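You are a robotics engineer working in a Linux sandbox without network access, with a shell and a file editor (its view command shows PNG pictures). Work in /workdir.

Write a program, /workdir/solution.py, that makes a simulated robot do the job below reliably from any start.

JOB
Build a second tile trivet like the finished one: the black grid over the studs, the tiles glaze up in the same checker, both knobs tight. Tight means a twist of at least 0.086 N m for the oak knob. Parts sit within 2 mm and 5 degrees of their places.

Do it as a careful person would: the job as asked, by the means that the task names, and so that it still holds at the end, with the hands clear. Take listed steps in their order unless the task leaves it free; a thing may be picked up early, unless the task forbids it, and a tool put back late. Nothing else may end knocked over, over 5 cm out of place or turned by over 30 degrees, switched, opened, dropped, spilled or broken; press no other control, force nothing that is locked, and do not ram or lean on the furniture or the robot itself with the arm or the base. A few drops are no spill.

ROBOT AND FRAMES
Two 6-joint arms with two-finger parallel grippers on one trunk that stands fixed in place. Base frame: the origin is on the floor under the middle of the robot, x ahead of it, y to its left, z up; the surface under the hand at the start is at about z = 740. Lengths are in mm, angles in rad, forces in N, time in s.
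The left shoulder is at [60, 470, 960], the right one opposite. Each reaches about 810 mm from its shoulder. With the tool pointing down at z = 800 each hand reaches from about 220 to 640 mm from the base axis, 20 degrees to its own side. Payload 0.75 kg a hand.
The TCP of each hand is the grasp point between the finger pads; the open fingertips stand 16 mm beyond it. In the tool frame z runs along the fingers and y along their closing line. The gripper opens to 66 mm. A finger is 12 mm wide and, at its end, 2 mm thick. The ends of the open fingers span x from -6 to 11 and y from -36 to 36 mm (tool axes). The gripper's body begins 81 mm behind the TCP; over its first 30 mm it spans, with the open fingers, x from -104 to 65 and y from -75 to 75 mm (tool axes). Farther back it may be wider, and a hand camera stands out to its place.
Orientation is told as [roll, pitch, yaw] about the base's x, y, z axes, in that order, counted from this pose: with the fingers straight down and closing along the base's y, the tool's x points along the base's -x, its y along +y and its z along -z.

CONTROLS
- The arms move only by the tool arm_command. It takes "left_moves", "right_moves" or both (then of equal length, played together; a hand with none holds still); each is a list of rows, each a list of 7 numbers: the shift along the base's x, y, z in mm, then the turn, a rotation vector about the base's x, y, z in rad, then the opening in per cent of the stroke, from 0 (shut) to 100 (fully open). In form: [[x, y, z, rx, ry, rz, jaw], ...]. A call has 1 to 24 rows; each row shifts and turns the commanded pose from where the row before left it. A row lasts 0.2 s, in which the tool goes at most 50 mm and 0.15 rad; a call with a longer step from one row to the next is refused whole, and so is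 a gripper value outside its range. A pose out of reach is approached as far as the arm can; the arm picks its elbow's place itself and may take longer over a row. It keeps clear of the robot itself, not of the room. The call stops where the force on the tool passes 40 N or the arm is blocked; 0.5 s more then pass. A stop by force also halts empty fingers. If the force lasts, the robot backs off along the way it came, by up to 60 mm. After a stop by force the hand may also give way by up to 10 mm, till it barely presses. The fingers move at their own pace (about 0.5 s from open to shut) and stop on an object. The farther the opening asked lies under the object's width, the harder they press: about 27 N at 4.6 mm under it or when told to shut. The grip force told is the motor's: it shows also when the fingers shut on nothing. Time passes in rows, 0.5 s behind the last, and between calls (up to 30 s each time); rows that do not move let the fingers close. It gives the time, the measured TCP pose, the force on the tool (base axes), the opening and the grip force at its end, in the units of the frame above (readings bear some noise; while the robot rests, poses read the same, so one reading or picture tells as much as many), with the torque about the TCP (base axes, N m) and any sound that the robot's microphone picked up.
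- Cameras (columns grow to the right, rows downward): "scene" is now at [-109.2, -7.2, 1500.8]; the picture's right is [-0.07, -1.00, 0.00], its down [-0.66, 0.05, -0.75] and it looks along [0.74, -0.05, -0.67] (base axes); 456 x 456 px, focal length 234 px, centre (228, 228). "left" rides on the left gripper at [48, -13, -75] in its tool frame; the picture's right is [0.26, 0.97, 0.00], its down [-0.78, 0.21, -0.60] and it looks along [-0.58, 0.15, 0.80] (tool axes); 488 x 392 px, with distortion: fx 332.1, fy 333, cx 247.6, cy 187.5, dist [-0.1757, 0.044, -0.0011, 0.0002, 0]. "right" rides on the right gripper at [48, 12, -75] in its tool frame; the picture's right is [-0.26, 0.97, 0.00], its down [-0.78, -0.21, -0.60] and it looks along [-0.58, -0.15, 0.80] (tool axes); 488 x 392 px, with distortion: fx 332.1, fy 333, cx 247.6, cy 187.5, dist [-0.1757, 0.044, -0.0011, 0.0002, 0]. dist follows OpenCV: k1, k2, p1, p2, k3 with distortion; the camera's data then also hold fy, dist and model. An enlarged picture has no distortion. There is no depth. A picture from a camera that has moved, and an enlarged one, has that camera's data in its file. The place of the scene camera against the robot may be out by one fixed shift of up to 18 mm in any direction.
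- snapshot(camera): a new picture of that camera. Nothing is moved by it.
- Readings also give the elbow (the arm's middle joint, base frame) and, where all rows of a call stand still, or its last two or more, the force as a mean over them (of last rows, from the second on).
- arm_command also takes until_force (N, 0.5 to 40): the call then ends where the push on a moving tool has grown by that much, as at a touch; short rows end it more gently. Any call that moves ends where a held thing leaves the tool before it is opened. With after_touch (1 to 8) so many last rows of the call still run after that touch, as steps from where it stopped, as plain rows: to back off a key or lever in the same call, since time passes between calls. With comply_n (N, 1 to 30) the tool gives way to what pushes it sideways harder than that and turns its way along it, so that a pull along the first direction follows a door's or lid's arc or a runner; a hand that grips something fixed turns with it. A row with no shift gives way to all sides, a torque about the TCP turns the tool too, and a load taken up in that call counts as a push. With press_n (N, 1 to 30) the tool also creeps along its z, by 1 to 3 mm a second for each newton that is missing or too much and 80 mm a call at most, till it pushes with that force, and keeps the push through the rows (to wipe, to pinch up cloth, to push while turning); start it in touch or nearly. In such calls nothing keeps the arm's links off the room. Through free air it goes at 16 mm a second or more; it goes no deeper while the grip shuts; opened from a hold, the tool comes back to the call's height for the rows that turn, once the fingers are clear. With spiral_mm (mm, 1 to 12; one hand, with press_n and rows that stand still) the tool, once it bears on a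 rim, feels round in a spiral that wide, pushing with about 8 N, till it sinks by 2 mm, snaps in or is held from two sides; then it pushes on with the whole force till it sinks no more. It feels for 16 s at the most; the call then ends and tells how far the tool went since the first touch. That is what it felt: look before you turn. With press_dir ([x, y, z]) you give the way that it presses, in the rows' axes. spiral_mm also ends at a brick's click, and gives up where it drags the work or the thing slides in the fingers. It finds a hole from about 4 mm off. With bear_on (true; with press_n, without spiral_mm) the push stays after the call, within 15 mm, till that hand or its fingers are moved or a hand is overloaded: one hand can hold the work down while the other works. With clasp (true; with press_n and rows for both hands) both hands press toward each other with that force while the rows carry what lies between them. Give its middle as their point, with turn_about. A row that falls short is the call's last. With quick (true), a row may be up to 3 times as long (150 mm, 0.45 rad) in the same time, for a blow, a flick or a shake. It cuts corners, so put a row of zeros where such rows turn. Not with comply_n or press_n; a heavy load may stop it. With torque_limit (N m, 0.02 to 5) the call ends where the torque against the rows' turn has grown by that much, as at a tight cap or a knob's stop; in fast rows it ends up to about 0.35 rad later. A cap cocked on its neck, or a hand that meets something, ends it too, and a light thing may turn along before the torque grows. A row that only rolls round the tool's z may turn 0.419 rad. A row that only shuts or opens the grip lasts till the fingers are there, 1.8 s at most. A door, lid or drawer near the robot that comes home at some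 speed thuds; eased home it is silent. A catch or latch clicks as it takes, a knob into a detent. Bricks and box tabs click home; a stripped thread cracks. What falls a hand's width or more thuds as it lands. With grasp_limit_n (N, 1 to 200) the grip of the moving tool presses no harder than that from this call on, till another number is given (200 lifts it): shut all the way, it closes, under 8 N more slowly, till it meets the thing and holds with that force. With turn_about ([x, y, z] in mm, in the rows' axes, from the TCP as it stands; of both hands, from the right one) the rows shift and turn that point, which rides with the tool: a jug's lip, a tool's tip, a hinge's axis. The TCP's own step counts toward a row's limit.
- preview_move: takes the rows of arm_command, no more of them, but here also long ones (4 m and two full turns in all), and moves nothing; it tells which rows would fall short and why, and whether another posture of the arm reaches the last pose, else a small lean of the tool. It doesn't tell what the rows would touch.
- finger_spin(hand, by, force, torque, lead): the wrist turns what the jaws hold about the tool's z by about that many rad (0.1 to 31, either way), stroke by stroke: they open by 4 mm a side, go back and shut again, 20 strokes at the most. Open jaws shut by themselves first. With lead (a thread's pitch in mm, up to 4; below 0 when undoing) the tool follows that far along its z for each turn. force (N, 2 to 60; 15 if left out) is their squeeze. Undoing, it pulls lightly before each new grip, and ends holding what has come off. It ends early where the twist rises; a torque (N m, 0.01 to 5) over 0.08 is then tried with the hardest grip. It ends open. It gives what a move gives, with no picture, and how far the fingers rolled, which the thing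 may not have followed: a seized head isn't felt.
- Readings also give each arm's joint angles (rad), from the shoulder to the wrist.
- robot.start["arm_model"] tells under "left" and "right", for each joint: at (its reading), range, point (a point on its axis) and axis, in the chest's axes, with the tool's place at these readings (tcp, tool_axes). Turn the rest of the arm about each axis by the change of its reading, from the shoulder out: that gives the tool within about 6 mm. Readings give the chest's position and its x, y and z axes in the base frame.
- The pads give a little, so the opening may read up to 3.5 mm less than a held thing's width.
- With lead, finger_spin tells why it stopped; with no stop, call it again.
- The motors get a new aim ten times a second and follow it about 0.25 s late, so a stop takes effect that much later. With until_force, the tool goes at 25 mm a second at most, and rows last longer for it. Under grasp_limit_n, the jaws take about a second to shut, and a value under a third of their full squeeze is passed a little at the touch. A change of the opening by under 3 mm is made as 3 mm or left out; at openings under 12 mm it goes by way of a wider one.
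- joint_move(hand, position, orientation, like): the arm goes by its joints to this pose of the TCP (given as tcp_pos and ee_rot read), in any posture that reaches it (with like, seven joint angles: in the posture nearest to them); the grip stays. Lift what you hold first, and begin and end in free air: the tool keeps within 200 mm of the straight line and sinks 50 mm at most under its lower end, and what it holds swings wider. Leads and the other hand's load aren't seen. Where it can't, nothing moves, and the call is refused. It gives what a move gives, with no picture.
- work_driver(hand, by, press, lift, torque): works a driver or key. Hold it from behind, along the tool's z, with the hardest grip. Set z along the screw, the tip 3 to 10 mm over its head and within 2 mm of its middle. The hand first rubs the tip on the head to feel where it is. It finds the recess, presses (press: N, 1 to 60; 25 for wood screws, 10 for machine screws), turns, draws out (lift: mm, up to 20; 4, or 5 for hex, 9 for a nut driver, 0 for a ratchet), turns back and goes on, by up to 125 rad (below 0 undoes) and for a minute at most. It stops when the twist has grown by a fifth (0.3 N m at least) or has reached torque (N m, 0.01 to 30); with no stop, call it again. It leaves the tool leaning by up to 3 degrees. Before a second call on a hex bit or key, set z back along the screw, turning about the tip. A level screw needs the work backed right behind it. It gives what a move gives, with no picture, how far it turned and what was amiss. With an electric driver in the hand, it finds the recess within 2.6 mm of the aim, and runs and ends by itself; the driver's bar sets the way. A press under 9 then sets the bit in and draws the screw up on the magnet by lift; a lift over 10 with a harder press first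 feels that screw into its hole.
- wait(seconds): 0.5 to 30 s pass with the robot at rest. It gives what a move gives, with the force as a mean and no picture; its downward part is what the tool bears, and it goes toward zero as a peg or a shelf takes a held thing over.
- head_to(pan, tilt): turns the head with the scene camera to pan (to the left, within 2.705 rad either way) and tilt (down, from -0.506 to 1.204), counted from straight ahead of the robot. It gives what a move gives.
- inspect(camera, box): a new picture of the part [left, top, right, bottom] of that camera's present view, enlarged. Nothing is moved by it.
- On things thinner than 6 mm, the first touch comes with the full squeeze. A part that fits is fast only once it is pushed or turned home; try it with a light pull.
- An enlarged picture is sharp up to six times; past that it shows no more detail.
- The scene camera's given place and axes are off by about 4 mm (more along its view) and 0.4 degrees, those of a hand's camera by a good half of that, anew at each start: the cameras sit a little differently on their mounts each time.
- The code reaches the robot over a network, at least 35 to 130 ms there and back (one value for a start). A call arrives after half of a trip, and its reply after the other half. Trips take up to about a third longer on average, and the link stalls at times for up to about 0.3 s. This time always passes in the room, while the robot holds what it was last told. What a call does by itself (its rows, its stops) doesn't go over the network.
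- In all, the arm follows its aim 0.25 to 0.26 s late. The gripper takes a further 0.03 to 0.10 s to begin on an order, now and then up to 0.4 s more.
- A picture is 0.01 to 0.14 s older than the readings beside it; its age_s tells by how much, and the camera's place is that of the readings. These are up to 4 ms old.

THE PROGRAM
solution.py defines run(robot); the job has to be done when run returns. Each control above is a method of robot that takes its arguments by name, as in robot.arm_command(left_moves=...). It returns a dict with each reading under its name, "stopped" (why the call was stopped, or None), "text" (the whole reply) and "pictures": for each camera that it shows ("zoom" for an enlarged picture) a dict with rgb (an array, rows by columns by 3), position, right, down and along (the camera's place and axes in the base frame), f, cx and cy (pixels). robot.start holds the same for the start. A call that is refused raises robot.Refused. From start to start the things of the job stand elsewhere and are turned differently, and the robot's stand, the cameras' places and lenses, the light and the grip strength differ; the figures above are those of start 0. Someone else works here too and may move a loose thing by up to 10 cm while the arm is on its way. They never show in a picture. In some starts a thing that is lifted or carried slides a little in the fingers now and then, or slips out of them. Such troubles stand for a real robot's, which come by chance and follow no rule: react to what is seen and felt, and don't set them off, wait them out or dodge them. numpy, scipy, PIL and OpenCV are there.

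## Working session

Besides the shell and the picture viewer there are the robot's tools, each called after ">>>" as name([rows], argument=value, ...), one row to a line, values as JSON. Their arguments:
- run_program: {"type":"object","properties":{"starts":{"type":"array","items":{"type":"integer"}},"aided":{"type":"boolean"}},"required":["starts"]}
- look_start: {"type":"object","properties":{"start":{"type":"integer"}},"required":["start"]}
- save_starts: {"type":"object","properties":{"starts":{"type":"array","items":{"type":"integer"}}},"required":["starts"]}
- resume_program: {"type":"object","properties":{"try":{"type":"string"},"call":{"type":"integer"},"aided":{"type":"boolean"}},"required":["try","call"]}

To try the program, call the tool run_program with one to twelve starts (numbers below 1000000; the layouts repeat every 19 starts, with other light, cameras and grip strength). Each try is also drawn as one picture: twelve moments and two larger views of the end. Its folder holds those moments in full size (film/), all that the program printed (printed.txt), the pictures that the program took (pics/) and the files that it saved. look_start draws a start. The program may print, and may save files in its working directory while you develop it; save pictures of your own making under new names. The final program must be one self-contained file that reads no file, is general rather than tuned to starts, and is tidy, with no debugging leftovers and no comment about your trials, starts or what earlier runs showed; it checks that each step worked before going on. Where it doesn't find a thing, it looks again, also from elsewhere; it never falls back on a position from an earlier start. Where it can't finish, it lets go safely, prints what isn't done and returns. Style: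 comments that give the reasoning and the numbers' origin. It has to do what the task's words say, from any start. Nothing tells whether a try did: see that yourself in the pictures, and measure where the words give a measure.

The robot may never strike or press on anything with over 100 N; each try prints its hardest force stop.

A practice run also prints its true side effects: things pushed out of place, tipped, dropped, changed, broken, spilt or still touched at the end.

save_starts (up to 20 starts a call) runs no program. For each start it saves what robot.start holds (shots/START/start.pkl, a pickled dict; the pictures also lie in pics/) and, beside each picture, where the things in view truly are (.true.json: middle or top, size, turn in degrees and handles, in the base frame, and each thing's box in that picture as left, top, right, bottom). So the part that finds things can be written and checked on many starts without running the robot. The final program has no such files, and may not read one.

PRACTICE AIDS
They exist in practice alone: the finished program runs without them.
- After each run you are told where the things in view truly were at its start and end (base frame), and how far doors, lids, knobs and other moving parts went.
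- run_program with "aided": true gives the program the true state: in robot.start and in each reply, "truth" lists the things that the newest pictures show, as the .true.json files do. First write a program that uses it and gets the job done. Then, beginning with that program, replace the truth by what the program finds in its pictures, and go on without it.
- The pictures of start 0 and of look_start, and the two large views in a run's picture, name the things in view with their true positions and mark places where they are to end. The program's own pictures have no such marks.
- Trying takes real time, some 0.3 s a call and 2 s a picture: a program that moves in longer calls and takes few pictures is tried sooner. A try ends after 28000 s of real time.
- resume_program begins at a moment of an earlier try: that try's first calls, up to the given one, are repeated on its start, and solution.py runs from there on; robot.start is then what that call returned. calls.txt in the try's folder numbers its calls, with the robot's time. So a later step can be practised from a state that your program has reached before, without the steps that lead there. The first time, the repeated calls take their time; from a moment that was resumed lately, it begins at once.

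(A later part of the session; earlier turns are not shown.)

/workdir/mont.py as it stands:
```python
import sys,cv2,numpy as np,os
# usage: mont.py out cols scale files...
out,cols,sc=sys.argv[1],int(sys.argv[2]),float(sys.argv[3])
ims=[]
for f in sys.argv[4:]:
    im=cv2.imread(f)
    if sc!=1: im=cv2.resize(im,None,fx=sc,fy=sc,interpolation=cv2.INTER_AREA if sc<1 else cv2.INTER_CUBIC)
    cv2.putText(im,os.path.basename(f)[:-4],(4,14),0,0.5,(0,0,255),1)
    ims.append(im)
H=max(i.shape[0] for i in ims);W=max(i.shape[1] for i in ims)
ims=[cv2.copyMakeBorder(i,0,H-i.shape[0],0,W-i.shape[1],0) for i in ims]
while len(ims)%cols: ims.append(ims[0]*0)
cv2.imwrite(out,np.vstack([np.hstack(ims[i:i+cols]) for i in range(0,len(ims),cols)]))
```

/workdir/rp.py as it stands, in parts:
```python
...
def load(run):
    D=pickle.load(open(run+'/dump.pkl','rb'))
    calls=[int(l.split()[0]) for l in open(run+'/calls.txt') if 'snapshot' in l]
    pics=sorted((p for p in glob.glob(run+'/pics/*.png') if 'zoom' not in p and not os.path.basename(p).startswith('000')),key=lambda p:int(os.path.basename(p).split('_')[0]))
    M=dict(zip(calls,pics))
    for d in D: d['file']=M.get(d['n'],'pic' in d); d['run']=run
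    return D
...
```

View /workdir/runs/049_start123/film.png

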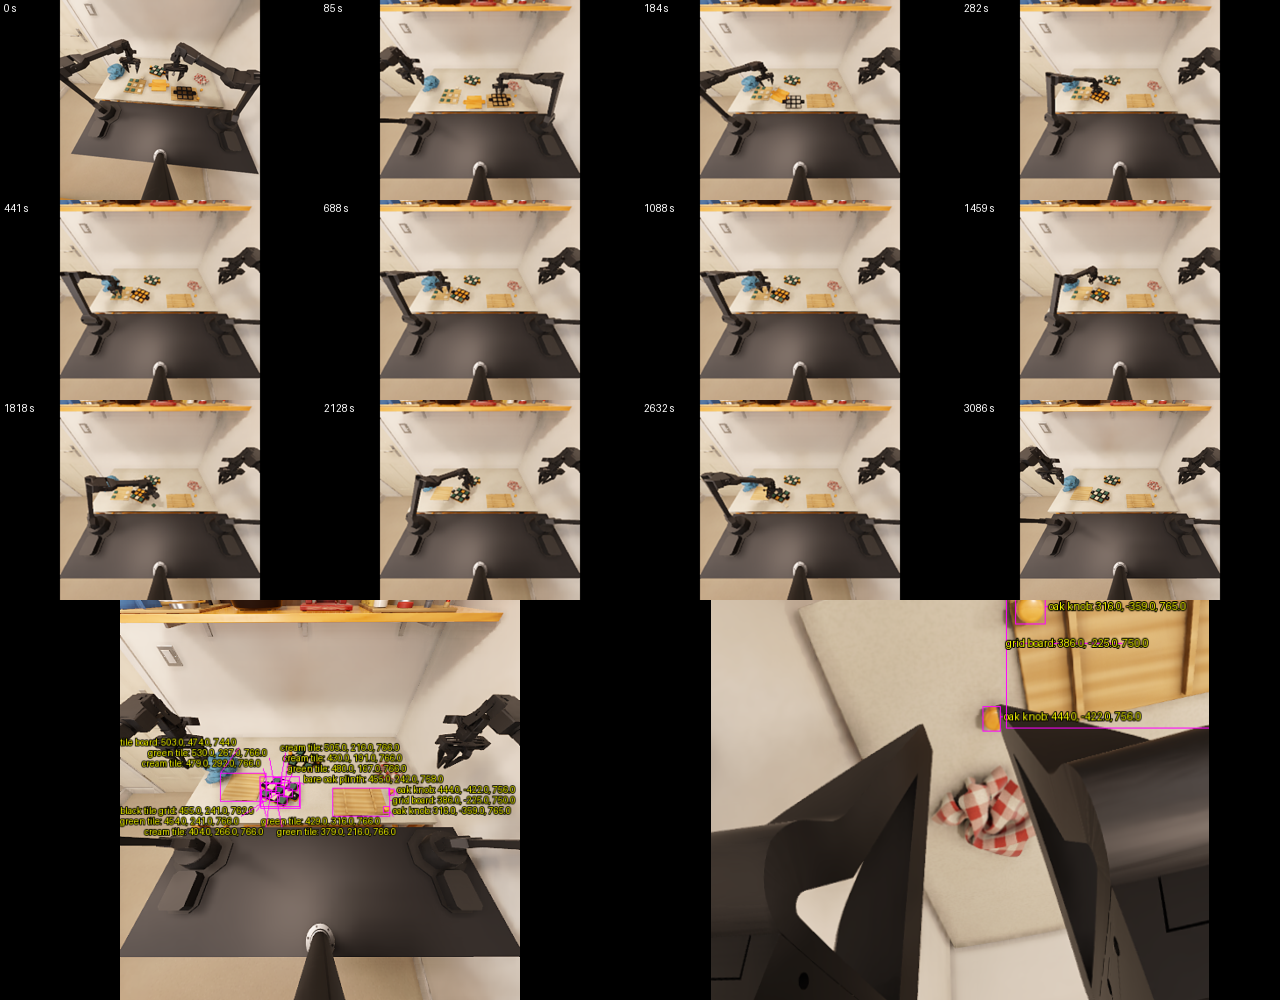

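```bash
cd /workdir && sed -n 1,640p dev/h_job.py
```

```text
# ---------------------------------------------------------------- the job

CRUISE = TABLE + 115     # height of an empty hand's TCP on its way; the tallest thing in reach has 66 mm
STUDS = (-STUD_X, STUD_X)
# The job asks for 0.086 N m. The wrist's friction adds up to 0.12 to one reading and about 0.04 to a mean.
TIGHT, SLIPPING = 0.22, 0.14      # enough as one reading; enough as a mean, where a weak grip slips on the knob
Stock = namedtuple('Stock', 'survey plinth loose')      # the plinth's pose is in the head camera's frame


def on_seat(seat, T, period, shift, turn):
    """Whether a part at T, which looks the same after each turn by period, lies on a seat within these bounds."""
    local = inv(seat) @ T
    return (max(norm(local[:2, 3]), local[2, 3], -local[2, 3] / 2) < shift
            and max(tilt_of(local), abs(wrap(yaw_of(local), period))) < turn)


def close_to(point, parts, reach):
    return any(norm(point - middle_of(part)) < reach for part in parts)


class Job:
    def __init__(self, robot):
        self.robot, self.belief = robot, Belief()
        self.arms = [Arm(robot, self.belief, side) for side in ('left', 'right')]
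        self.head = Head(robot, self.belief)
        self.plinth, self.grid, self.pin, self.piece = (Body(self.belief, np.eye(4), np.ones(6), None, shape)
                                                        for shape in (PLINTH_SHAPE, GRID_SHAPE, STUD_SHAPE, None))
        self.survey, self.before = None, None        # the latest survey, and the last before any tile was moved
        self.rack = None                             # the grid's pose when it was first seen
        self.pattern, self.model = None, None        # each pocket's colour, and the finished trivet's pose
        self.loose, self.sighted = [], []            # the parts still to be built in, and all hints at such parts
        self.doubted, self.searched = [], []         # where a grasp failed; where a hand has searched, and from where
        self.on_edge = []                            # the tile that was last stood on edge, as it was left
        self.calibrated, self.held, self.drags = set(), None, 0
        self.bare, self.filled = set(), set()        # the pockets whose floor shows, and those that are done
        self.tight = set()                           # the studs that are done

    # ---- what is where

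    @property
    def grid_on(self):
        return self.grid.parent is self.plinth

    def seat(self, pocket):
        return pocket_pose(self.grid.pose, pocket)

    def stud(self, x):
        """Where a knob ends up on the stud at x."""
        return self.plinth.pose @ pose((x, 0, PLINTH_TOP + GRID_TOP))

    def fitted(self):
        """The plinth, the grid and the parts that are built in."""
        return ([self.plinth, self.grid]
                + [Sighting(TILE_SHAPES[self.pattern[pocket]], self.seat(pocket), 1) for pocket in self.filled]
                + [Sighting(KNOB_SHAPE, self.stud(x), 1) for x in self.tight])

    def obstacles(self):
        return self.fitted() + self.loose + [Sighting(STUD_SHAPE, self.stud(x), 1) for x in STUDS]

    def around(self, T):
        """The things that may hide, or be in the way of, a tile or knob at T."""
        return self.fitted()[:2] + [other for other in self.fitted()[2:] + self.loose
                                    if 12 < norm(other.pose[:3, 3] - T[:3, 3]) < 250]

    def set_filled(self, pockets):
        self.filled = set(pockets)
        self.grid.shape = grid_shape(POCKETS - self.filled)

    def find(self, body, guesses, view, others=()):
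        """Start a plate anew from the first of the guesses (pose, sigmas) that the head's picture bears out."""
        def misfit(guess):
            body.put(*guess)
            return 0.05 * guess[1][2] ** 0.5 - body.fit(view, self.head.camera, others)[2]
        # Both ends of a plate look alike; they keep their names, so that pockets and studs do.
        guesses = [(T @ spun(np.pi * (T[:3, 0] @ body.pose[:3, 0] < 0)), sigmas) for T, sigmas in guesses]
        guess = cheapest(guesses, misfit)[1]
        if guess is not None:
            body.put(*guess)
        if guess is None or not body.see(view, self.head.camera, others):
            raise Trouble('the plinth or the grid is not to be seen')

    def read_model(self, survey, grids):
        """Read the checker off the finished trivet. Once ours is full too, ours is the nearer one."""
        for T in sorted(grids, key=lambda T: -T[0, 3]):
            seen = {pocket: survey.colour_at(pocket_pose(T, pocket), PLINTH_TOP + 8, 6) for pocket in POCKETS}
            for colours in (('green', 'cream'), ('cream', 'green')):
                pattern = {pocket: colours[sum(pocket) % 2] for pocket in POCKETS}
                if len(seen.items() & pattern.items()) >= 7:
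                    self.pattern, self.model = pattern, T
                    return
        if self.pattern is None:
            raise Trouble('the finished trivet is not to be seen')

    def find_plates(self, survey):
        if self.grid_on:
            self.plinth.loosen(lying(3, 0.03, 0, 0))
            if self.grid.see(survey.view, self.head.camera, self.fitted()):
                return
        grids, plinths = survey.grids(), survey.plinths()[:1]
        if plinths:
            self.find(self.plinth, [(T, lying(6, 0.05)) for T in plinths], survey.view)
        self.read_model(survey, grids)
        grids = [T for T in grids if norm(T[:3, 3] - self.model[:3, 3]) > 60][:1]
        # The grid lies on its rails or on the plinth, unless it has slipped or hangs on the studs.
        levels = ((RAILS, lying(6, 0.05, 0.7)), (5, lying(10, 0.05, 5, 0.1)), (30, lying(10, 0.05, 6, 0.1)))
        self.find(self.grid, [(raised(T, height), sigmas) for T in grids for height, sigmas in levels],
                  survey.view, self.fitted()[2:])
        if self.rack is None:
            self.rack = self.grid.pose
        if not plinths:
            below = flat_pose(*self.grid.position[:2], TABLE, yaw_of(self.grid.pose))
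            self.find(self.plinth, [(below, lying(3, 0.03)), (below, lying(15, 0.15))], survey.view, [self.grid])
        self.check_grid()

    def check_grid(self):
        """If the grid lies over the studs, it moves with the plinth from now on."""
        seat = raised(self.plinth.pose, PLINTH_TOP)
        if on_seat(seat, self.grid.pose, np.pi, 5.0, 0.04):
            self.plinth.put(self.plinth.pose, lying(1, 0.01))
            self.grid.put(seat, lying(0.4, 0.003, 0.1, 0.001), self.plinth)
        return self.grid_on

    def take_stock(self):
        for arm in self.arms:
            arm.park()
        survey = self.head.survey()
        if self.survey is None:      # the head camera is up to 18 mm off, till a part of known size places it
            for T in survey.plinths()[:1]:
                self.find(self.plinth, [(T, lying(6, 0.05))], survey.view)
            survey = Survey(survey.view, self.head.camera)
        self.survey = survey
        self.find_plates(survey)
        taken = [(self.model, 45), (self.plinth.pose, 10)]
        self.loose = survey.tiles(taken) + survey.knobs(taken)
        self.sighted = self.loose + [part for part in self.sighted if not close_to(middle_of(part), self.loose, 30)]
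        if self.grid_on:
            self.check_pockets(survey)
            self.before = self.before or Stock(survey, inv(self.head.camera.pose) @ self.plinth.pose, list(self.loose))

    def plinth_corners(self):
        return apply(self.plinth.pose, np.vstack(PLINTH_SHAPE.corners) * (1.2, 1.2, 2))

    def check_tile(self, view, camera, pocket):
        """Whether a tile lies flat in this pocket, and the support for that."""
        seat, shape = self.seat(pocket), TILE_SHAPES[self.pattern[pocket]]
        seen = try_pose(view, camera.pose, shape, seat, lying(2.5, 0.04, 1.5, 0.08), self.around(seat))
        # A seated tile is seen within 1.4 mm and 0.06 rad; one edge left on the pocket's wall tilts it by 0.14 rad.
        return seen.support > 0.81 and on_seat(seat, seen.pose, QUARTER, 2.2, 0.07), seen.support

    def confirm_tile(self, pocket):
        """Seen from one side only, a tile that fell with an edge on its pocket's wall can pass for seated.

        So a hand looks from other sides, till two of its looks agree.
        """
        verdicts = []
        while max(verdicts.count(True), verdicts.count(False)) < 2:
            arm, view = self.look_at(self.seat(pocket)[:3, 3], 160)
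            verdicts.append(view is not None and self.check_tile(view, arm.camera, pocket)[0])
        return verdicts[-1]

    def check_pockets(self, survey):
        """See which pockets hold the right tile. Where something lies over one, it counts as it did before."""
        shown = {pocket: survey.colour_at(self.seat(pocket), TILE_TOP, 6) for pocket in POCKETS}
        if set(shown.values()) != {'oak'}:
            view = self.head.look(self.plinth_corners(), 1400)
            self.see_plate(self.head, view, self.grid)
            for pocket in sorted(POCKETS):
                seated, support = self.check_tile(view, self.head.camera, pocket)
                if seated and shown[pocket] == self.pattern[pocket]:
                    if pocket not in self.filled and self.confirm_tile(pocket):
                        self.set_filled(self.filled | {pocket})
                elif (support > 0.85 and not seated) or (support < 0.5 and shown[pocket] == 'oak'):
                    self.set_filled(self.filled - {pocket})
        self.bare = {pocket for pocket in POCKETS - self.filled if shown[pocket] == 'oak'}

    def sure(self, part):
        """Whether the head's word for a loose part will do. Specks on the table can pass for cream up to 0.75."""
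        middle = middle_of(part)
        return (part.support > (0.66 if part.shape is TILE_SHAPES['green'] else 0.8) and tilt_of(part.pose) < 0.1
                and plate_gap(self.plinth.pose, middle) > 35
                and all(norm(middle - point) > 20 for point in self.doubted))

    def likely_places(self, shapes):
        """Where parts of these shapes may be, each with a guess at how unlikely that is."""
        places = [(1 - part.support, middle_of(part)) for part in self.sighted if part.shape in shapes]
        if KNOB_SHAPE in shapes:     # by now the tiles cover the plinth, so oak on the trivet may be a knob too
            places += [(0.1, point) for point in self.survey.oak(35, 0.45, [(self.model, 45)])]
        shift = self.head.camera.pose @ self.before.plinth @ inv(self.plinth.pose)
        # All parts are carried toward the trivet. Where one lay before, a board's edge can pass for a change.
        return places + [(0.6 - 0.5 * score + norm(point - self.plinth.position) / 1500
                          + 0.2 * close_to(point, self.before.loose, 45), point)
                         for score, point in self.survey.changes(self.before, shift, self.fitted(), self.loose)]

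    def looks_at(self, point):
        """From where a hand has looked at this point since the last part was taken."""
        return [eye for at, eye in self.searched if norm(at - point) < 20]

    def look_at(self, point, distance):
        """The nearer arm and its picture of a point, taken steeply and from a new side; no picture if out of reach."""
        arm, eyes = cheapest(self.arms, lambda arm: norm(point - arm.pivots[1]))[1], self.looks_at(point)
        self.use(arm)
        faces = self.face(arm, point, distance, np.arange(-1.5, 1.6, 0.5), lambda T: sum(
            3 * ramp(norm((T @ arm.mount)[:3, 3] - eye), 0.6 * distance, 0) for eye in eyes) - 2 * T[2, 0])
        self.searched.append((point, arm.camera.position))
        view = arm.look() if faces else None
        if view and plate_gap(self.grid.pose, point) < 60:
            self.see_plate(arm, view, self.grid)
        return arm, view

    def find_near(self, view, camera, shape, point):
        """The best fit, in a hand's picture, of a new tile or knob that the head saw at a point."""
        eye, known, stances = camera.pose, self.fitted() + self.loose, stances_of(shape)
        pictures = [self.survey, Colours(view, camera, self.survey.table_near(point))]
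        rivals = [try_pose(view, eye, part.shape, part.pose, lying(1, 0.02, 0.5, 0.01), self.around(part.pose))
                  for part in known[2:] if close_to(point, [part], 80)]

        def judge(seen):
            # A known part's outline also fits a pose up to 20 mm nearer to the camera, though less well.
            if any(close_to(middle_of(seen), [rival], 24 if rival.support > seen.support else 11) for rival in rivals):
                return seen._replace(support=0.0)
            seen = domed(seen, pictures[1]) if shape is KNOB_SHAPE else glazed(seen, pictures, known)
            return plausible(seen, self.obstacles())

        # A part's middle lies up to 30 mm over the table, or up to 50 mm on the trivet.
        middles = [middle for middle in self.survey.along_ray(point, (11, 25, 38, 48))
                   if middle[2] < TABLE + 30 or plate_gap(self.plinth.pose, middle) < 20]
        seen = best_stance(view, eye, shape, stances, middles, known, 7, judge)
        if seen.support > 0.9:
            return seen
        # The head may have told just a part's rim, so the likeliest stance is tried round about too.
        ring = [middle + 20 * axes[0] for middle in middles for axes in tipped(0, 6)]
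        beside = best_stance(view, eye, shape, stances[:1], ring, known, 6, judge)
        return beside if beside.support > seen.support else seen

    def look_closer(self, shape, point):
        """Look from a hand for a tile or knob that the head saw at a point; None if no new one is there."""
        arm, view = self.look_at(point, 200)
        seen = view and self.find_near(view, arm.camera, shape, point)
        # Standing on edge, glaze mirrors the board and can pass for clay. A tile faces the way that it was left.
        for left in self.on_edge:
            if seen and close_to(middle_of(seen), [left], 25) and abs(seen.pose[:3, 2] @ left.pose[:3, 2]) > 0.7:
                seen = facing(seen, left.pose[:3, 2])
        if seen and seen.support > 0.65:      # worth another look, if this one doesn't settle it
            self.sighted.append(seen)
        return seen if seen and seen.support > 0.82 else None

    def gather(self, shapes, count):
        """Make sure of so many loose parts of these shapes: by the head, else by a hand.

        It stops after five looks in vain; the next call goes on with other places, or from other sides.
        """
        found = [part for part in self.loose if part.shape in shapes and self.sure(part)][:count]
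        self.loose = [part for part in self.loose if part.shape not in shapes] + found
        places = self.likely_places(shapes) if len(found) < count else []
        knobs, in_vain = [part for part in self.fitted() if part.shape is KNOB_SHAPE], 0
        while len(found) < count and in_vain < 5:
< truncated lines 257-353 >
... the hand stands back.
        arm.travel(arm.stood_back(raised(part.pose @ plan.hold, 70), 35), CRUISE)
        # What the head sees below a board's top may yet lie on the board.
        middles, on_board = [middle_of(part)], BOARD + centre_of(part.shape)[2]
        if middles[0][2] < TABLE + on_board - 6:
            middles += self.survey.along_ray(middles[0], [on_board])
        seen = best_stance(arm.look(), arm.camera.pose, part.shape, stances_of(part.shape), middles,
                           self.around(part.pose))
        if seen.support < 0.6 or not upright(seen):
            self.doubted.append(middle_of(part))
            raise Trouble('a part is not where it was')
        self.loose = [other for other in self.loose if norm(middle_of(other) - middle_of(part)) > 12] + [seen]
        return seen

    def take(self, plan):
        """Grip the tile or knob of a plan."""
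        arm, part, piece = plan.arm, plan.part, self.piece
        self.use(arm)
        arm.jaw = opening_for(part.shape, plan.hold)
        self.loose = [other for other in self.loose if norm(middle_of(other) - middle_of(part)) > 1]
        piece.shape = part.shape
        piece.put(part.pose, lying(3, 0.04, 2, 0.004 if tilt_of(part.pose) < 0.03 else 0.1))
        way = twist_between(arm.pose, part.pose @ plan.hold)
        if norm(way[:2]) > 60 or norm(way[3:]) > 0.3:
            arm.travel(raised(part.pose @ plan.hold, 70), CRUISE)
        # The last look is from just over the part, in case it has been moved in the meantime.
        arm.move(raised(part.pose @ plan.hold, 26), 15)
        try:
            if not piece.see(arm.look(), arm.camera, self.around(part.pose)):
                raise Trouble('a part is not where it was')
            self.grab(arm, piece, plan.hold)
        except Trouble:
            self.doubted.append(middle_of(part))
            arm.misses.append(part.pose @ plan.hold)
            raise
        self.sighted = [other for other in self.sighted if not close_to(middle_of(other), [part], 25)]
        self.searched = []

    def grip_error(self):
        """By how much the fingertips hold the tile too high."""
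        return apply(inv(self.piece.local), finger_section(TILE, 1, 0))[:, 2].min() - TIPS

    def mend_grip(self):
        """The arm comes to rest up to 4 mm too high or too low on a tile. If the camera shows that, grip anew."""
        _, arm, piece, hold, _ = self.held
        for _ in range(4):
            self.see_held(arm.look())
            if -1.0 < self.grip_error() < 1.8:
                return
            arm.grip(opening_for(piece.shape, hold))
            piece.put(piece.pose, np.ones(6))
            self.held = None
            self.grab(arm, piece, hold)

    def set_aside(self, part):
        """Take a part that has fallen, and stand it on a free spot, as near to upright as one grasp can."""
        ground = self.survey.ground(self.plinth.pose, self.rack, self.sighted)
        plan = plan_turn(self.arms, part, ground, self.obstacles())
        if plan is None:
            raise Trouble('a part lies where no hand gets at it')
        self.take(plan)
        arm = plan.arm
        arm.move(raised(arm.pose, max(25, TABLE + 80 - middle_of(part)[2])), 10)
        # In the hand the part is seen better than where it lay, so its place is chosen anew.
        self.see_held(arm.look())
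        cost, (_, goal) = effort_to_leave(arm, inv(self.piece.local), resting_places(arm, part.shape, ground), ground)
        if cost == np.inf:
            raise Trouble('a part can not be set down as it is held')
        T = self.tool_for(raised(goal, 55))
        arm.travel(T, T[2, 3])
        self.see_held(arm.look())
        self.set_down(goal)
        self.sighted.append(Sighting(part.shape, goal, 1))
        self.on_edge = self.sighted[-1:] if abs(goal[2, 2]) < 0.3 else []

    def carry(self, plate, place, height):
        """Carry the held part low, so that it would not fall far, to so high over a place on the plate."""
        T = self.tool_for(raised(plate.pose @ place, height))
        self.held.arm.travel(T, T[2, 3])
        return self.look_over()

    def look_over(self):
        """Place both the held part and the trivet by one picture, so that the arm's errors drop out."""
        view = self.held.arm.look()
        self.see_held(view)
        self.see_plate(self.held.arm, view, self.grid)
        return view

    def touched(self):
        """The trivet slides at a few newtons, and the grid has some play on the studs."""
        self.plinth.loosen(lying(2, 0.02, 0, 0))
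        self.grid.loosen(lying(0.3, 0.002, 0, 0))

    # ---- the plinth

    def plan_drag(self):
        """Where the plinth has to go for the arms to reach all of it from above, and by which way."""
        # A patch of table between the plinth and a board can pass for a cream tile, so only sure parts count.
        room = self.survey.room(self.survey.bare, self.plinth.pose, filter(self.sure, self.loose))
        rim = np.vstack([PLINTH_SHAPE.samples[::3, :3], *PLINTH_SHAPE.corners])
        here = np.r_[self.plinth.position[:2], yaw_of(self.plinth.pose)]
        spots = PLAN[::3, ::3][norm(PLAN[::3, ::3] - here[:2]) < 260]

        def squeeze(x, y, yaw):
            """How much is missing of 10 mm of room all round."""
            return max(0.0, 10 - look_up(room, apply(flat_pose(x, y, TABLE, yaw), rim)).min())

        def reach(spot):
            return max(norm(spot - arm.pivots[1, :2]) for arm in self.arms)

        # Crosswise, each stud is near one arm, and the body can come close to the table's edge.
        _, goal = cheapest(spots, lambda spot: reach(spot) + 30 * squeeze(*spot, QUARTER))
        turn = wrap(QUARTER - here[2], np.pi)
        if abs(turn) < 0.15 and reach(here[:2]) < reach(goal) + 20:
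            return None
        options = []
        for yaw in here[2] + np.array([turn, turn - np.copysign(np.pi, turn)]):
            # It turns on the way to some spot that has room for that, and goes straight from there.
            ways = (np.vstack([np.linspace(here, (*spot, yaw), 9), np.linspace((*spot, yaw), (*goal, yaw), 5)[1:]])
                    for spot in spots[::7] if norm(spot - here[:2]) + norm(spot - goal) < norm(goal - here[:2]) + 60)
            toll, way = cheapest(ways, lambda way: np.mean([squeeze(*step) for step in way]) / 2
                                 + norm(np.diff(way[:, :2], axis=0)).sum() / 500)
            poses = [flat_pose(x, y, TABLE, angle) for x, y, angle in way]
            for arm in self.arms:
                for hold in TAB_HOLDS:
                    tools = [T @ hold for T in poses[::2]]
                    cost = toll + 0.3 * abs(yaw - here[2]) + max(effort(arm, T, OPEN) for T in tools)
                    if cost < np.inf and abs(np.diff([arm.posture(T) for T in tools], axis=0)).max() < 2:
                        options.append(Plan(cost, arm, self.plinth, hold, poses))
        return cheapest(options, lambda plan: plan.cost)[1]

    def drag(self, plan):
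        """Draw the plinth over the table by one of its tabs."""
        arm, plinth = plan.arm, self.plinth
        self.use(arm)
        arm.jaw = OPEN
        arm.travel(raised(plinth.pose @ plan.hold, 70), CRUISE)
        self.see_plate(arm, arm.look(), plinth)
        self.grab(arm, plinth, plan.hold)
        self.held = self.held._replace(goal=None)
        arm.push([self.tool_for(raised(T, 2)) for T in plan.goal[1:]], 10)
        arm.settle(self.tool_for(plan.goal[-1]), 3.0, 100, 2)
        self.release(OPEN)

    # ---- the grid

    def lay_grid(self):
        grid, plinth = self.grid, self.plinth
        plan = plan_carry(self.arms, [Sighting(GRID_SHAPE, grid.pose, 1)], GRID_HOLDS,
                          raised(plinth.pose, PLINTH_TOP), self.loose)
        if plan is None:
            raise Trouble('no arm reaches both the grid and the plinth')
        arm, hold, seat = plan.arm, inv(grid.pose) @ plan.part.pose @ plan.hold, inv(plinth.pose) @ plan.goal
        seat = seat @ inv(plan.part.pose) @ grid.pose
        self.use(arm)
        arm.jaw = opening_for(GRID_SHAPE, hold)
        arm.travel(raised(grid.pose @ hold, 90), CRUISE)
        self.see_plate(arm, arm.look(), grid)
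        arm.move(raised(grid.pose @ hold, 25), 15)
        self.see_plate(arm, arm.look(), grid)
        self.grab(arm, grid, hold)
        arm.move(raised(arm.pose, 30), 8)
        T = self.tool_for(raised(plinth.pose @ seat, STUD + 18))
        arm.travel(T, T[2, 3])
        self.see_from_head(arm)
        self.held = self.held._replace(goal=None)
        if any(self.thread_grid(seat) for _ in range(3)):
            self.swing_grid(seat)
        self.release(14)

    def see_from_head(self, arm):
        """The held grid hides the plinth from the hand; the head sees both in one picture."""
        self.see_held(arm.look())
        view = self.head.look(self.plinth_corners(), 1400)
        into = inv(self.head.camera.pose) @ arm.pose
        view.cover(apply(into, [(x, y, z) for x in (-104, 70) for y in (-75, 75) for z in (-60, -240)]), 4)
        view.cover(apply(into, [(x, y, z) for x in (-25, 25) for y in (-30, 30) for z in (0, -60)]), 4)
        self.plinth.loosen(lying(0.5, 0.003, 0, 0))
        self.grid.see(view, self.head.camera)
        self.see_plate(self.head, view, self.plinth)

    def thread_grid(self, seat):
        """One attempt to lower the held grid over the studs; tells whether at least one of them went in."""
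        arm = self.held.arm

        def over(height):
            return self.tool_for(raised(self.plinth.pose @ seat, height))

        arm.move(over(STUD + 5), 6)
        self.see_from_head(arm)
        arm.settle(over(STUD + 3), 0.9, STUD_X)
        arm.push([over(STUD - 6)], 2)
        if arm.position[2] > over(STUD - 3.5)[2, 3]:
            arm.send([np.zeros(6)] * 2, press_n=5, spiral_mm=4, press_dir=[0, 0, -1])
        self.touched()
        return arm.position[2] < over(STUD - 2.5)[2, 3]

    def swing_grid(self, seat):
        """Let go of the grid, and nudge it to either side with the open fingers in its pockets.

        The holes have half a mm of play, so often just one has its stud. The grid then swings round that
        stud, which takes the other hole over the other stud, and drops by its own weight.
        """
        arm, T = self.held.arm, self.plinth.pose @ seat
        arm.grip(WIDTHS[GRID_SHAPE] + 8)
        middle = self.tool_for(raised(T, 7))
        fingers = apply(inv(T) @ middle, np.vstack([finger_section(arm.jaw, 1, back) for back in (0, 8)]))[:, 1]
        shifts = (POCKET / 2 + 5 - fingers.max(), -POCKET / 2 - 5 - fingers.min(), 0)
        arm.push([middle] + [nudged(middle, np.r_[T[:3, 1] * shift, 0, 0, 0]) for shift in shifts], 2)

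    # ---- the tiles and the knobs

    def plan_fetch(self, parts, holds, goal):
        """Where no arm reaches both a part and its goal, the other arm hands it on by setting it down on a tile."""
        shape, obstacles = parts[0].shape, self.obstacles()
        plan = plan_carry(self.arms, parts, holds, goal, obstacles)
        if plan is not None and plan.cost < 3.5:
            return plan
        tops = [raised(self.seat(pocket), TILE_TOP) for pocket in self.filled]
        relays = [(plan_carry([giver], parts, KNOB_HOLDS if shape is KNOB_SHAPE else holds, top, obstacles),
                   plan_carry([taker], [Sighting(shape, top, 1)], holds, goal, []))
                  for top in tops for giver, taker in (self.arms, self.arms[::-1])]
        cost, relay = cheapest(relays, lambda pair: pair[0].cost + pair[1].cost if all(pair) else np.inf)
        return relay[0] if cost < (plan.cost if plan else np.inf) else plan

    def fetch(self, parts, holds, plate, place):
        """Take one of these parts so that it can go to a place on the plate; gives that place, turned to suit."""
        def plan_for(parts):
            plan = self.plan_fetch(parts, holds, plate.pose @ place)
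            if plan is None:
                raise Trouble('a part is out of reach')
            return plan

        for _ in range(3):
            plan = plan_for([self.approach(plan_for(parts))])
            goal = inv(plate.pose) @ plan.goal
            self.take(plan)
            if holds is TILE_HOLDS:
                self.mend_grip()
            plan.arm.move(raised(plan.arm.pose, 30), 10)
            if norm(goal[:3, 3] - place[:3, 3]) < 6:
                return goal
            self.carry(plate, goal, 35)
            self.set_down(plate.pose @ goal)
            parts = [Sighting(self.piece.shape, self.piece.pose, 1)]
            self.loose += parts
        raise Trouble('a part could not be handed on')

    def fill_pockets(self):
        """Clear away the topmost tile that has fallen astray; if there is none, set tile after tile."""
        tiles = self.gather([TILE_SHAPES['cream'], TILE_SHAPES['green']], len(POCKETS - self.filled))
        # On its board, a tile's middle is 16 mm over the table.
        strays = [tile for tile in tiles if not upright(tile) or middle_of(tile)[2] > TABLE + 25
                  or plate_gap(self.plinth.pose, middle_of(tile)) < 15]
        if strays:
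            return self.set_aside(max(strays, key=lambda tile: middle_of(tile)[2]))
        while self.filled != POCKETS:
            self.set_tile(*self.next_tile())

    def next_tile(self):
        """Which pocket to fill next, and the tiles to choose from."""
        for pocket in sorted(self.bare, key=lambda pocket: norm(self.seat(pocket)[:3, 3] - self.arms[0].pivots[1])):
            parts = [part for part in self.loose if part.shape is TILE_SHAPES[self.pattern[pocket]]]
            if parts and self.plan_fetch(parts, TILE_HOLDS, self.seat(pocket)):
                return pocket, parts
        raise Trouble('no tile for a free pocket is in view and in reach')

    def slide_in(self, seat):
        """One attempt to set the held tile into a pocket (its seat in the grid's frame); tells whether it sank.

        The pocket has about 1 mm of play, less than the hand's own scatter. So the tile is dipped in by one
        corner, 5 mm short of the pocket's corner each way, till its side corners bear on the grid. Under that
        light push it slides on till both walls stop it; then it is square, and is levelled and pressed home.
        """
        arm = self.held.arm

        def stage(*place):
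            return self.tool_for(dipped(arm, self.grid.pose @ seat, *place))

        arm.move(raised(arm.pose, max(0.0, stage(0, GRID_TOP + 8)[2, 3] - arm.position[2])), 5)
        arm.move(stage(-5, GRID_TOP + 10), 12)
        self.look_over()
        if self.grip_error() < -2.2:
            raise Trouble('the fingertips are too low on a tile')
        arm.settle(stage(-5, GRID_TOP + 3.5), 1.3)
        way = arm.way_through([stage(-5, GRID_TOP - 4), stage(2, GRID_TOP - 5), stage(0, -3, 0)], 2)
        self.held = self.held._replace(goal=None)
        arm.follow(way)
```

```bash
cd /workdir && sed -n 28,100p runs/049_start123/calls.txt | awk '{printf "%s:%s:%s  ", $1,$2,$4}'; echo; ls runs/049_start123/pics/*.png | xargs -n1 basename | sort -n | head -75 | tr '\n' ' '; echo; ls runs/049_start125/pics/*.png | xargs -n1 basename | sort -n | tail -40 | tr '\n' ' '; sed -n 255,354p dev/h_job.py
```

```text
28:50.5:arm_command  29:52.9:joint_move  30:53.0:inspect  31:53.0:inspect  32:53.1:inspect  33:53.2:inspect  34:53.2:inspect  35:53.3:inspect  36:53.4:inspect  37:53.5:inspect  38:74.4:arm_command  39:75.7:arm_command  40:75.7:snapshot  41:79.2:arm_command  42:79.3:snapshot  43:84.5:arm_command  44:84.6:snapshot  45:86.4:arm_command  46:86.5:snapshot  47:87.9:arm_command  48:88.9:arm_command  49:90.5:arm_command  50:95.9:arm_command  51:98.4:arm_command  52:99.4:arm_command  53:100.8:arm_command  54:102.4:arm_command  55:103.4:arm_command  56:105.4:joint_move  57:105.4:inspect  58:105.5:inspect  59:105.6:inspect  60:105.6:inspect  61:105.7:inspect  62:105.8:inspect  63:105.8:inspect  64:105.9:inspect  65:126.6:arm_command  66:132.0:arm_command  67:135.4:arm_command  68:135.4:snapshot  69:137.1:arm_command  70:137.1:snapshot  71:138.6:arm_command  72:139.5:arm_command  73:141.1:arm_command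  74:146.6:arm_command  75:151.9:arm_command  76:156.1:arm_command  77:156.2:snapshot  78:156.4:inspect  79:157.5:arm_command  80:158.4:arm_command  81:159.8:arm_command  82:161.9:joint_move  83:161.9:inspect  84:162.0:inspect  85:162.1:inspect  86:162.2:inspect  87:162.2:inspect  88:162.3:inspect  89:162.3:inspect  90:162.4:inspect  91:183.6:arm_command  92:187.8:arm_command  93:187.9:snapshot  94:190.3:arm_command  95:191.8:arm_command  96:193.4:arm_command  97:195.5:joint_move  98:195.5:inspect  99:195.6:inspect  100:195.7:inspect  
000_left.png 000_right.png 000_scene.png 002_scene.png 005_zoom.png 006_zoom.png 007_zoom.png 008_zoom.png 009_zoom.png 010_zoom.png 011_zoom.png 012_zoom.png 015_left.png 017_left.png 021_left.png 035_zoom.png 036_zoom.png 037_zoom.png 038_zoom.png 039_zoom.png 040_zoom.png 041_zoom.png 042_zoom.png 046_right.png 048_right.png 051_right.png 053_right.png 067_zoom.png 068_zoom.png 069_zoom.png 070_zoom.png 071_zoom.png 072_zoom.png 073_zoom.png 074_zoom.png 080_left.png 082_left.png 091_left.png 092_zoom.png 097_zoom.png 098_zoom.png 099_zoom.png 100_zoom.png 101_zoom.png 102_zoom.png 103_zoom.png 104_zoom.png 108_left.png 114_zoom.png 115_zoom.png 116_zoom.png 117_zoom.png 118_zoom.png 119_zoom.png 120_zoom.png 121_zoom.png 125_left.png 131_zoom.png 132_zoom.png 133_zoom.png 134_zoom.png 135_zoom.png 136_zoom.png 137_zoom.png 138_zoom.png 142_left.png 144_left.png 150_left.png 151_zoom.png 153_left.png 154_zoom.png 172_zoom.png 173_zoom.png 174_zoom.png 175_zoom.png 
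1000_zoom.png 1001_zoom.png 1002_zoom.png 1003_zoom.png 1004_zoom.png 1005_zoom.png 1006_zoom.png 1009_left.png 1014_left.png 1017_left.png 1020_left.png 1022_left.png 1025_zoom.png 1026_zoom.png 1027_zoom.png 1028_zoom.png 1029_zoom.png 1030_zoom.png 1031_zoom.png 1032_zoom.png 1033_zoom.png 1036_left.png 1039_left.png 1041_left.png 1044_left.png 1047_left.png 1051_zoom.png 1052_zoom.png 1053_zoom.png 1054_zoom.png 1055_zoom.png 1056_zoom.png 1057_zoom.png 1058_zoom.png 1059_zoom.png 1062_left.png 1065_left.png 1067_left.png 1069_left.png 1072_left.png         knobs, in_vain = [part for part in self.fitted() if part.shape is KNOB_SHAPE], 0
        while len(found) < count and in_vain < 5:
            _, place = cheapest((place for place in places if not self.survey.lines_up(place[1], found + knobs)),
                                lambda place: place[0] + 0.2 * len(self.looks_at(place[1])))
            seen = self.look_closer(shapes[0], place[1]) if place else None
            if seen is None:
                in_vain += 1
            else:
                found.append(seen)
                self.loose.append(seen)
        return found

    def see_plate(self, looker, view, plate):
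        """Place the plinth or the grid by a picture. It may have slid, and an arm may still be a degree off."""
        others = self.around(raised(plate.pose, -30)) + ([self.piece] if self.piece.parent else [])
        doubts = [(self.plinth if self.grid_on else plate, lying(5, 0.05, 0, 0))]
        if looker in self.arms:
            doubts.append((looker, np.repeat([0.012, 0], 6)))
        if not plate.see(view, looker.camera, others, doubts=doubts) and plate.support != OUT_OF_VIEW:
            raise Trouble('the plinth or the grid is not where it was')

    def face(self, arm, point, distance, yaws, toll=lambda T: 0.0):
        """Aim the arm's camera at a point from so far off; tells whether it can."""
        def vantage(yaw, tilt):
            T = spun(bearing(point - arm.pivots[1]) + yaw) @ hold_at((0, 0, 0), tilt)
            return pose(T[:3, 3] + point - apply(T @ arm.mount, UP * distance), T[:3, :3])

        options = [vantage(yaw, tilt) for yaw in yaws for tilt in (-0.4, -0.2, 0.0, 0.2, 0.4)]
        cost, T = cheapest([raised(T, max(0.0, CRUISE - T[2, 3])) for T in options],
                           lambda T: effort(arm, T, OPEN) + toll(T))
        if cost < np.inf:
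            arm.jaw = OPEN
            arm.travel(T, CRUISE)
        return cost < np.inf

    def use(self, arm):
        """Clear the other arm away. Before an arm's first work, two looks at the trivet calibrate it."""
        for other in self.arms:
            if other is not arm:
                other.park()
        if arm in self.calibrated:
            return
        plate = self.grid if self.grid_on else self.plinth
        for distance, yaws in ((340, [0.0]), (260, [0.5, -0.5])):
            if self.face(arm, plate.position, distance, yaws):
                self.see_plate(arm, arm.look(calibrate=True), plate)
        self.calibrated.add(arm)

    # ---- taking and leaving things

    def grab(self, arm, body, hold):
        """From above the body: go down, shut the fingers, and check by the opening that they have it."""
        arm.move(raised(body.pose @ hold, 1), 12)
        arm.settle(body.pose @ hold, 1.6, 20, 4)
        arm.grip(0)
        if not arm.holds(width_of(body.shape, hold)):
            raise Trouble('the fingers did not get hold of the part')
        self.held = Plan(0, arm, body, hold, body.pose)
        # The fingers centre and square what they grip; only a miss along their pads stays.
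        miss = (inv(body.pose @ hold) @ arm.pose)[:3, 3] * (1, 0, 1)
        sigmas = [1.0, 0.4, 1.0, 0.015, 0.03 if body is self.grid else 0.012, 0.015]
        body.put(arm.pose @ inv(hold @ pose(miss)), sigmas, arm)

    def see_held(self, view):
        """Place the held part in the hand, where it may have slid."""
        _, arm, body, hold, _ = self.held
        if not arm.holds(width_of(body.shape, hold)):
            raise Trouble('the part has slipped out of the fingers')
        # Seen face-on, a part's tilt shows only weakly, so a turn between the pads is just a second guess.
        body.loosen([0.8, 0.2, 0.8, 0.003, 0.006, 0.003])
        if not body.see(view, arm.camera, needed=0.45, doubts=[(body, [3, 0.4, 2.5, 0.02, 0.12, 0.02])]):
            raise Trouble('the part is not to be seen between the fingers')

    def tool_for(self, T):
        """The tool's pose that brings the held part to T."""
        return T @ inv(self.held.part.local)

    def release(self, room=8.0, back=0.0):
        """Open the fingers by so many mm, lift the hand clear, and stand back by so many mm to look."""
        _, arm, body, hold, _ = self.held
        arm.grip(min(OPEN, width_of(body.shape, hold) + room))
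        body.put(body.pose, [2, 2, 2, 0.03, 0.03, 0.03])
        self.held = None
        arm.arrive(arm.way_through([raised(arm.pose, 28), arm.stood_back(raised(arm.pose, 45), back)], 15))

    def set_down(self, T):
        """Lower the held part till it stands at T, and leave it there."""
        arm = self.held.arm
        arm.move(self.tool_for(raised(T, 6)), 15)
        arm.settle(self.tool_for(raised(T, 4)), 2.0, 20, 3)
        arm.push([self.tool_for(raised(T, -2))], 3)
        self.release(14)

    def approach(self, plan):
        """Go over the part of a plan and look at it from the hand; gives what is seen there."""
        arm, part = plan.arm, plan.part
        self.use(arm)
        arm.jaw = opening_for(part.shape, plan.hold)
        # From straight above, a part shows no sides and lies at the picture's rim; so the hand stands back.
        arm.travel(arm.stood_back(raised(part.pose @ plan.hold, 70), 35), CRUISE)
```

```bash
cd /workdir && P=runs/049_start123/pics; python mont.py v/a.png 4 0.72 $P/053_right.png $P/068_zoom.png $P/069_zoom.png $P/072_zoom.png $P/073_zoom.png $P/080_left.png $P/082_left.png $P/091_left.png $P/092_zoom.png $P/098_zoom.png $P/099_zoom.png $P/102_zoom.png; P=runs/049_start125/pics; python mont.py v/b.png 4 0.72 $P/1059_zoom.png $P/1062_left.png $P/1065_left.png $P/1067_left.png $P/1069_left.png $P/1072_left.png $P/1036_left.png $P/1039_left.png
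```

```text
(no output)
```

View /workdir/v/a.png

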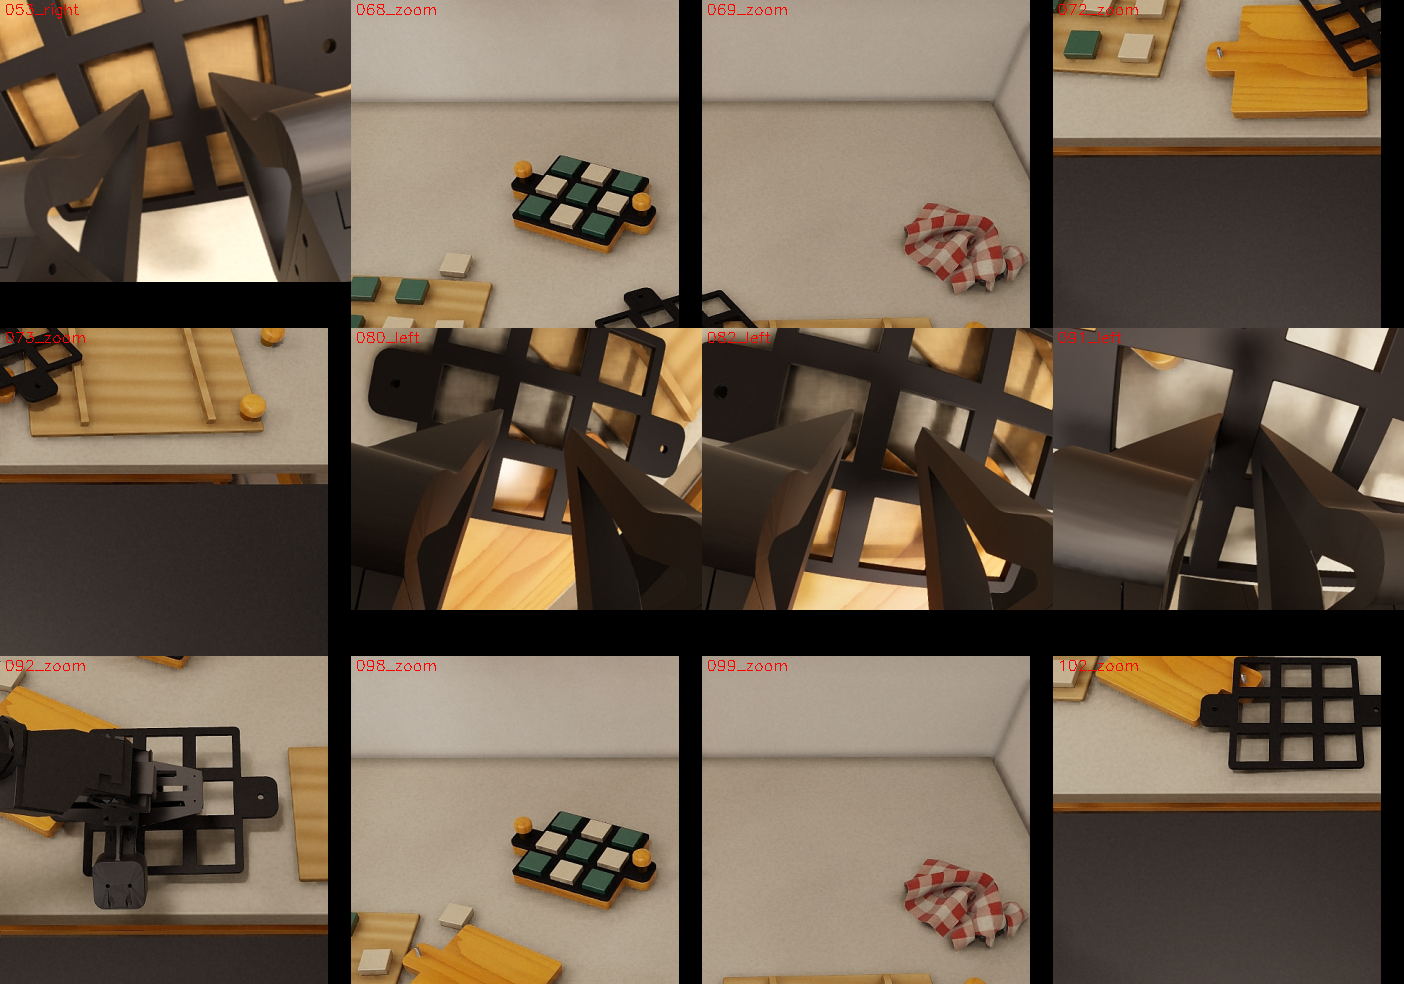

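View /workdir/v/b.png

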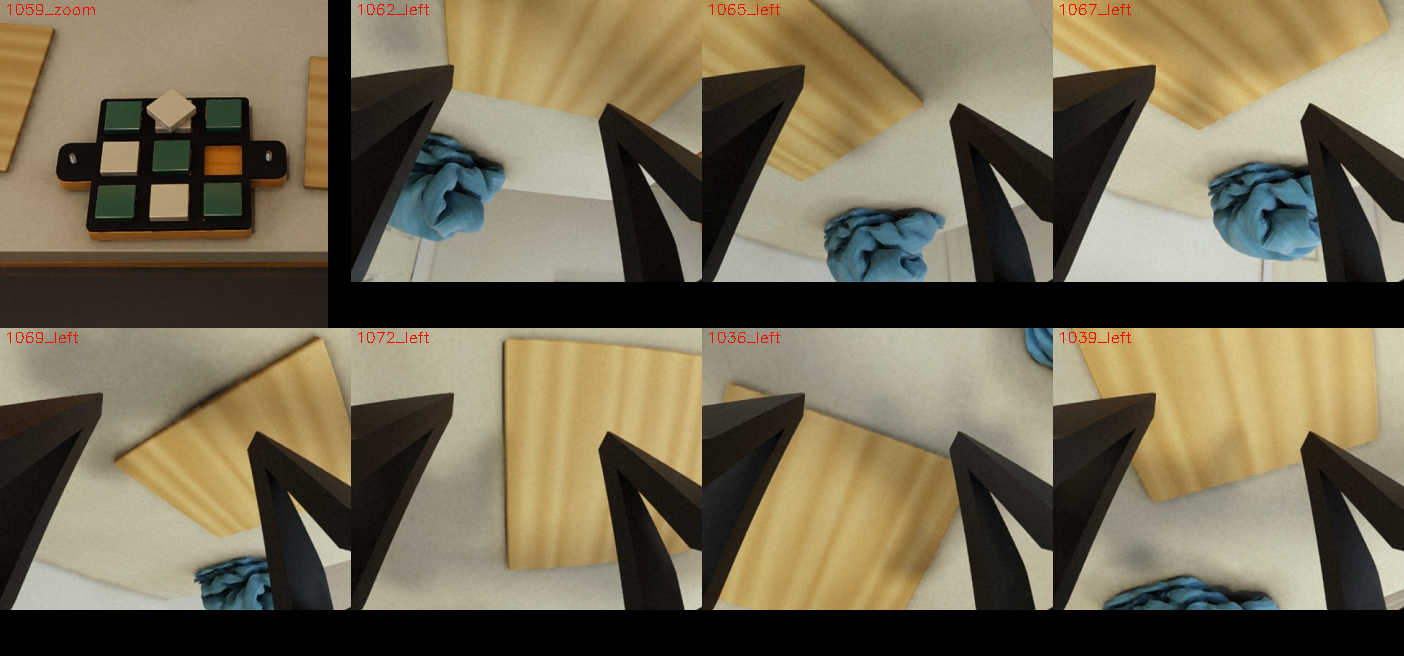

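```bash
cd /workdir && sed -n '/def way_through/,/def twist/p' dev/e_arm.py; grep -n "GRID_HOLDS\|^STUD\b\|^PLINTH_TOP\|^GRID_TOP\|TAB_HOLDS" dev/[a-g]*.py | head; python - <<'EOF'
import json,numpy as np
for n in ('080_left','082_left','091_left','108_left','125_left'):
    c=json.load(open(f'runs/049_start123/pics/{n}.json'))
    print(n,np.round(c['position']),np.round(c['right'],2),np.round(c['along'],2))
EOF
```

```text
    def way_through(self, poses, pace):
        """Postures along straight lines through these poses, so many mm (or 1/300 rad) a row."""
        way, start, joints = [], self.pose, self.joints + self.offsets
        for T in poses:
            twist = twist_between(start, T)
            count = int(max(norm(twist[:3]), 300 * norm(twist[3:])) / pace) + 1
            for k in range(count):
                joints = self.inverse(nudged(start, twist * (k + 1) / count), joints)
                if joints is None or self.margins(joints - self.offsets).min() < -0.25:
                    raise Trouble(f'the {self.side} arm does not reach')
                way.append(joints - self.offsets)
            start = T
        return way

    def push(self, poses, pace):
        """Go through poses that may lie inside things: the soft joints then press with 1.4 N a mm."""
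        self.follow(self.way_through(poses, pace))

    def arrive(self, way):
        """Follow a way through free air, and learn from the miss how far the joints sag here."""
        moved = abs(way[-1] - self.joints) > 0.0015
        self.follow(way)
        self.sag = np.clip(self.sag + 0.6 * moved * (way[-1] - self.joints), -0.05, 0.05)

    def move(self, T, pace=25.0):
        self.arrive(self.way_through([T], pace))

    def settle(self, T, within, lever=40.0, tries=6):
        """Move to T again and again, till points so far from the fingers are within so many mm."""
        for attempt in range(tries + 1):
            miss = twist_between(self.pose @ pose(FINGERTIP), T @ pose(FINGERTIP))
            if max(norm(miss[:2]) + lever * abs(miss[5]), abs(miss[2]) / 1.5) < within:
                return True
            if attempt < tries:
                self.move(T, 12.0)
                if self.force[2] > 20:      # friction alone shows as 8 N at the most
                    raise Trouble('the hand has come down on something')
        return False

    def travel(self, T, height):
        """Rise till the TCP is at this height, swing over by the joints, and end at T or right above it."""
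        here, goal = self.pose, raised(T, max(0.0, height - T[2, 3]))
        start, end = raised(here, max(0.0, height - here[2, 3])), self.posture(goal)
        if end is None:
            raise Trouble(f'the {self.side} arm does not reach')
        way = self.way_through([start], 20.0)
        first = way[-1]
        sweep = self.forward(first)[1] @ (end - first)
        count = int(max(norm(sweep[:3]) / 22, norm(goal[:3, 3] - start[:3, 3]) / 22, abs(end - first).sum() / 0.11)) + 1
        for share in np.arange(1, count + 1) / count:
            joints = first + share * (end - first) + self.offsets
            at = self.forward(joints)[0]
            level = self.inverse(raised(at, (1 - share) * start[2, 3] + share * goal[2, 3] - at[2, 3]), joints)
            way.append((joints if level is None else level) - self.offsets)
        self.arrive(way)

    @property
    def wrist(self):
        """How far the last joint is turned, counted about the tool's z."""
        return self.sense * self.joints[5]

    def roll(self, angle, **options):
        """Turn the last joint alone, by 0.145 rad a row at the most. Gives why it stopped, if it did."""
        turn = np.r_[np.zeros(5), self.sense * angle]
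        return self.steer(np.linspace(self.aim, self.aim + turn, int(abs(angle) / 0.145) + 2)[1:], **options)

    def twist(self):
dev/b_shapes.py:9:PLINTH_TOP = 20.0
dev/b_shapes.py:11:GRID_TOP, PITCH, POCKET = 5.7, 56.1, 41.3
dev/g_grasp.py:20:GRID_HOLDS = [spun(QUARTER) @ hold_at((0, side * PITCH / 2, -2), tilt) for side in (-1, 1) for tilt in TILTS]
dev/g_grasp.py:22:TAB_HOLDS = [spun(turn) @ hold_at((side * 106, 0, 7), tilt)
080_left [475. -19. 945.] [-0.69 -0.67  0.27] [-0.36  0.   -0.93]
082_left [479. -21. 889.] [-0.69 -0.67  0.27] [-0.36 -0.   -0.93]
091_left [344. 103. 894.] [ 0.24 -0.95  0.21] [-0.14 -0.24 -0.96]
108_left [399.  95. 932.] [-0.98  0.19 -0.05] [ 0.15  0.55 -0.82]
125_left [398.  95. 932.] [-0.98  0.19 -0.05] [ 0.15  0.55 -0.82]
```

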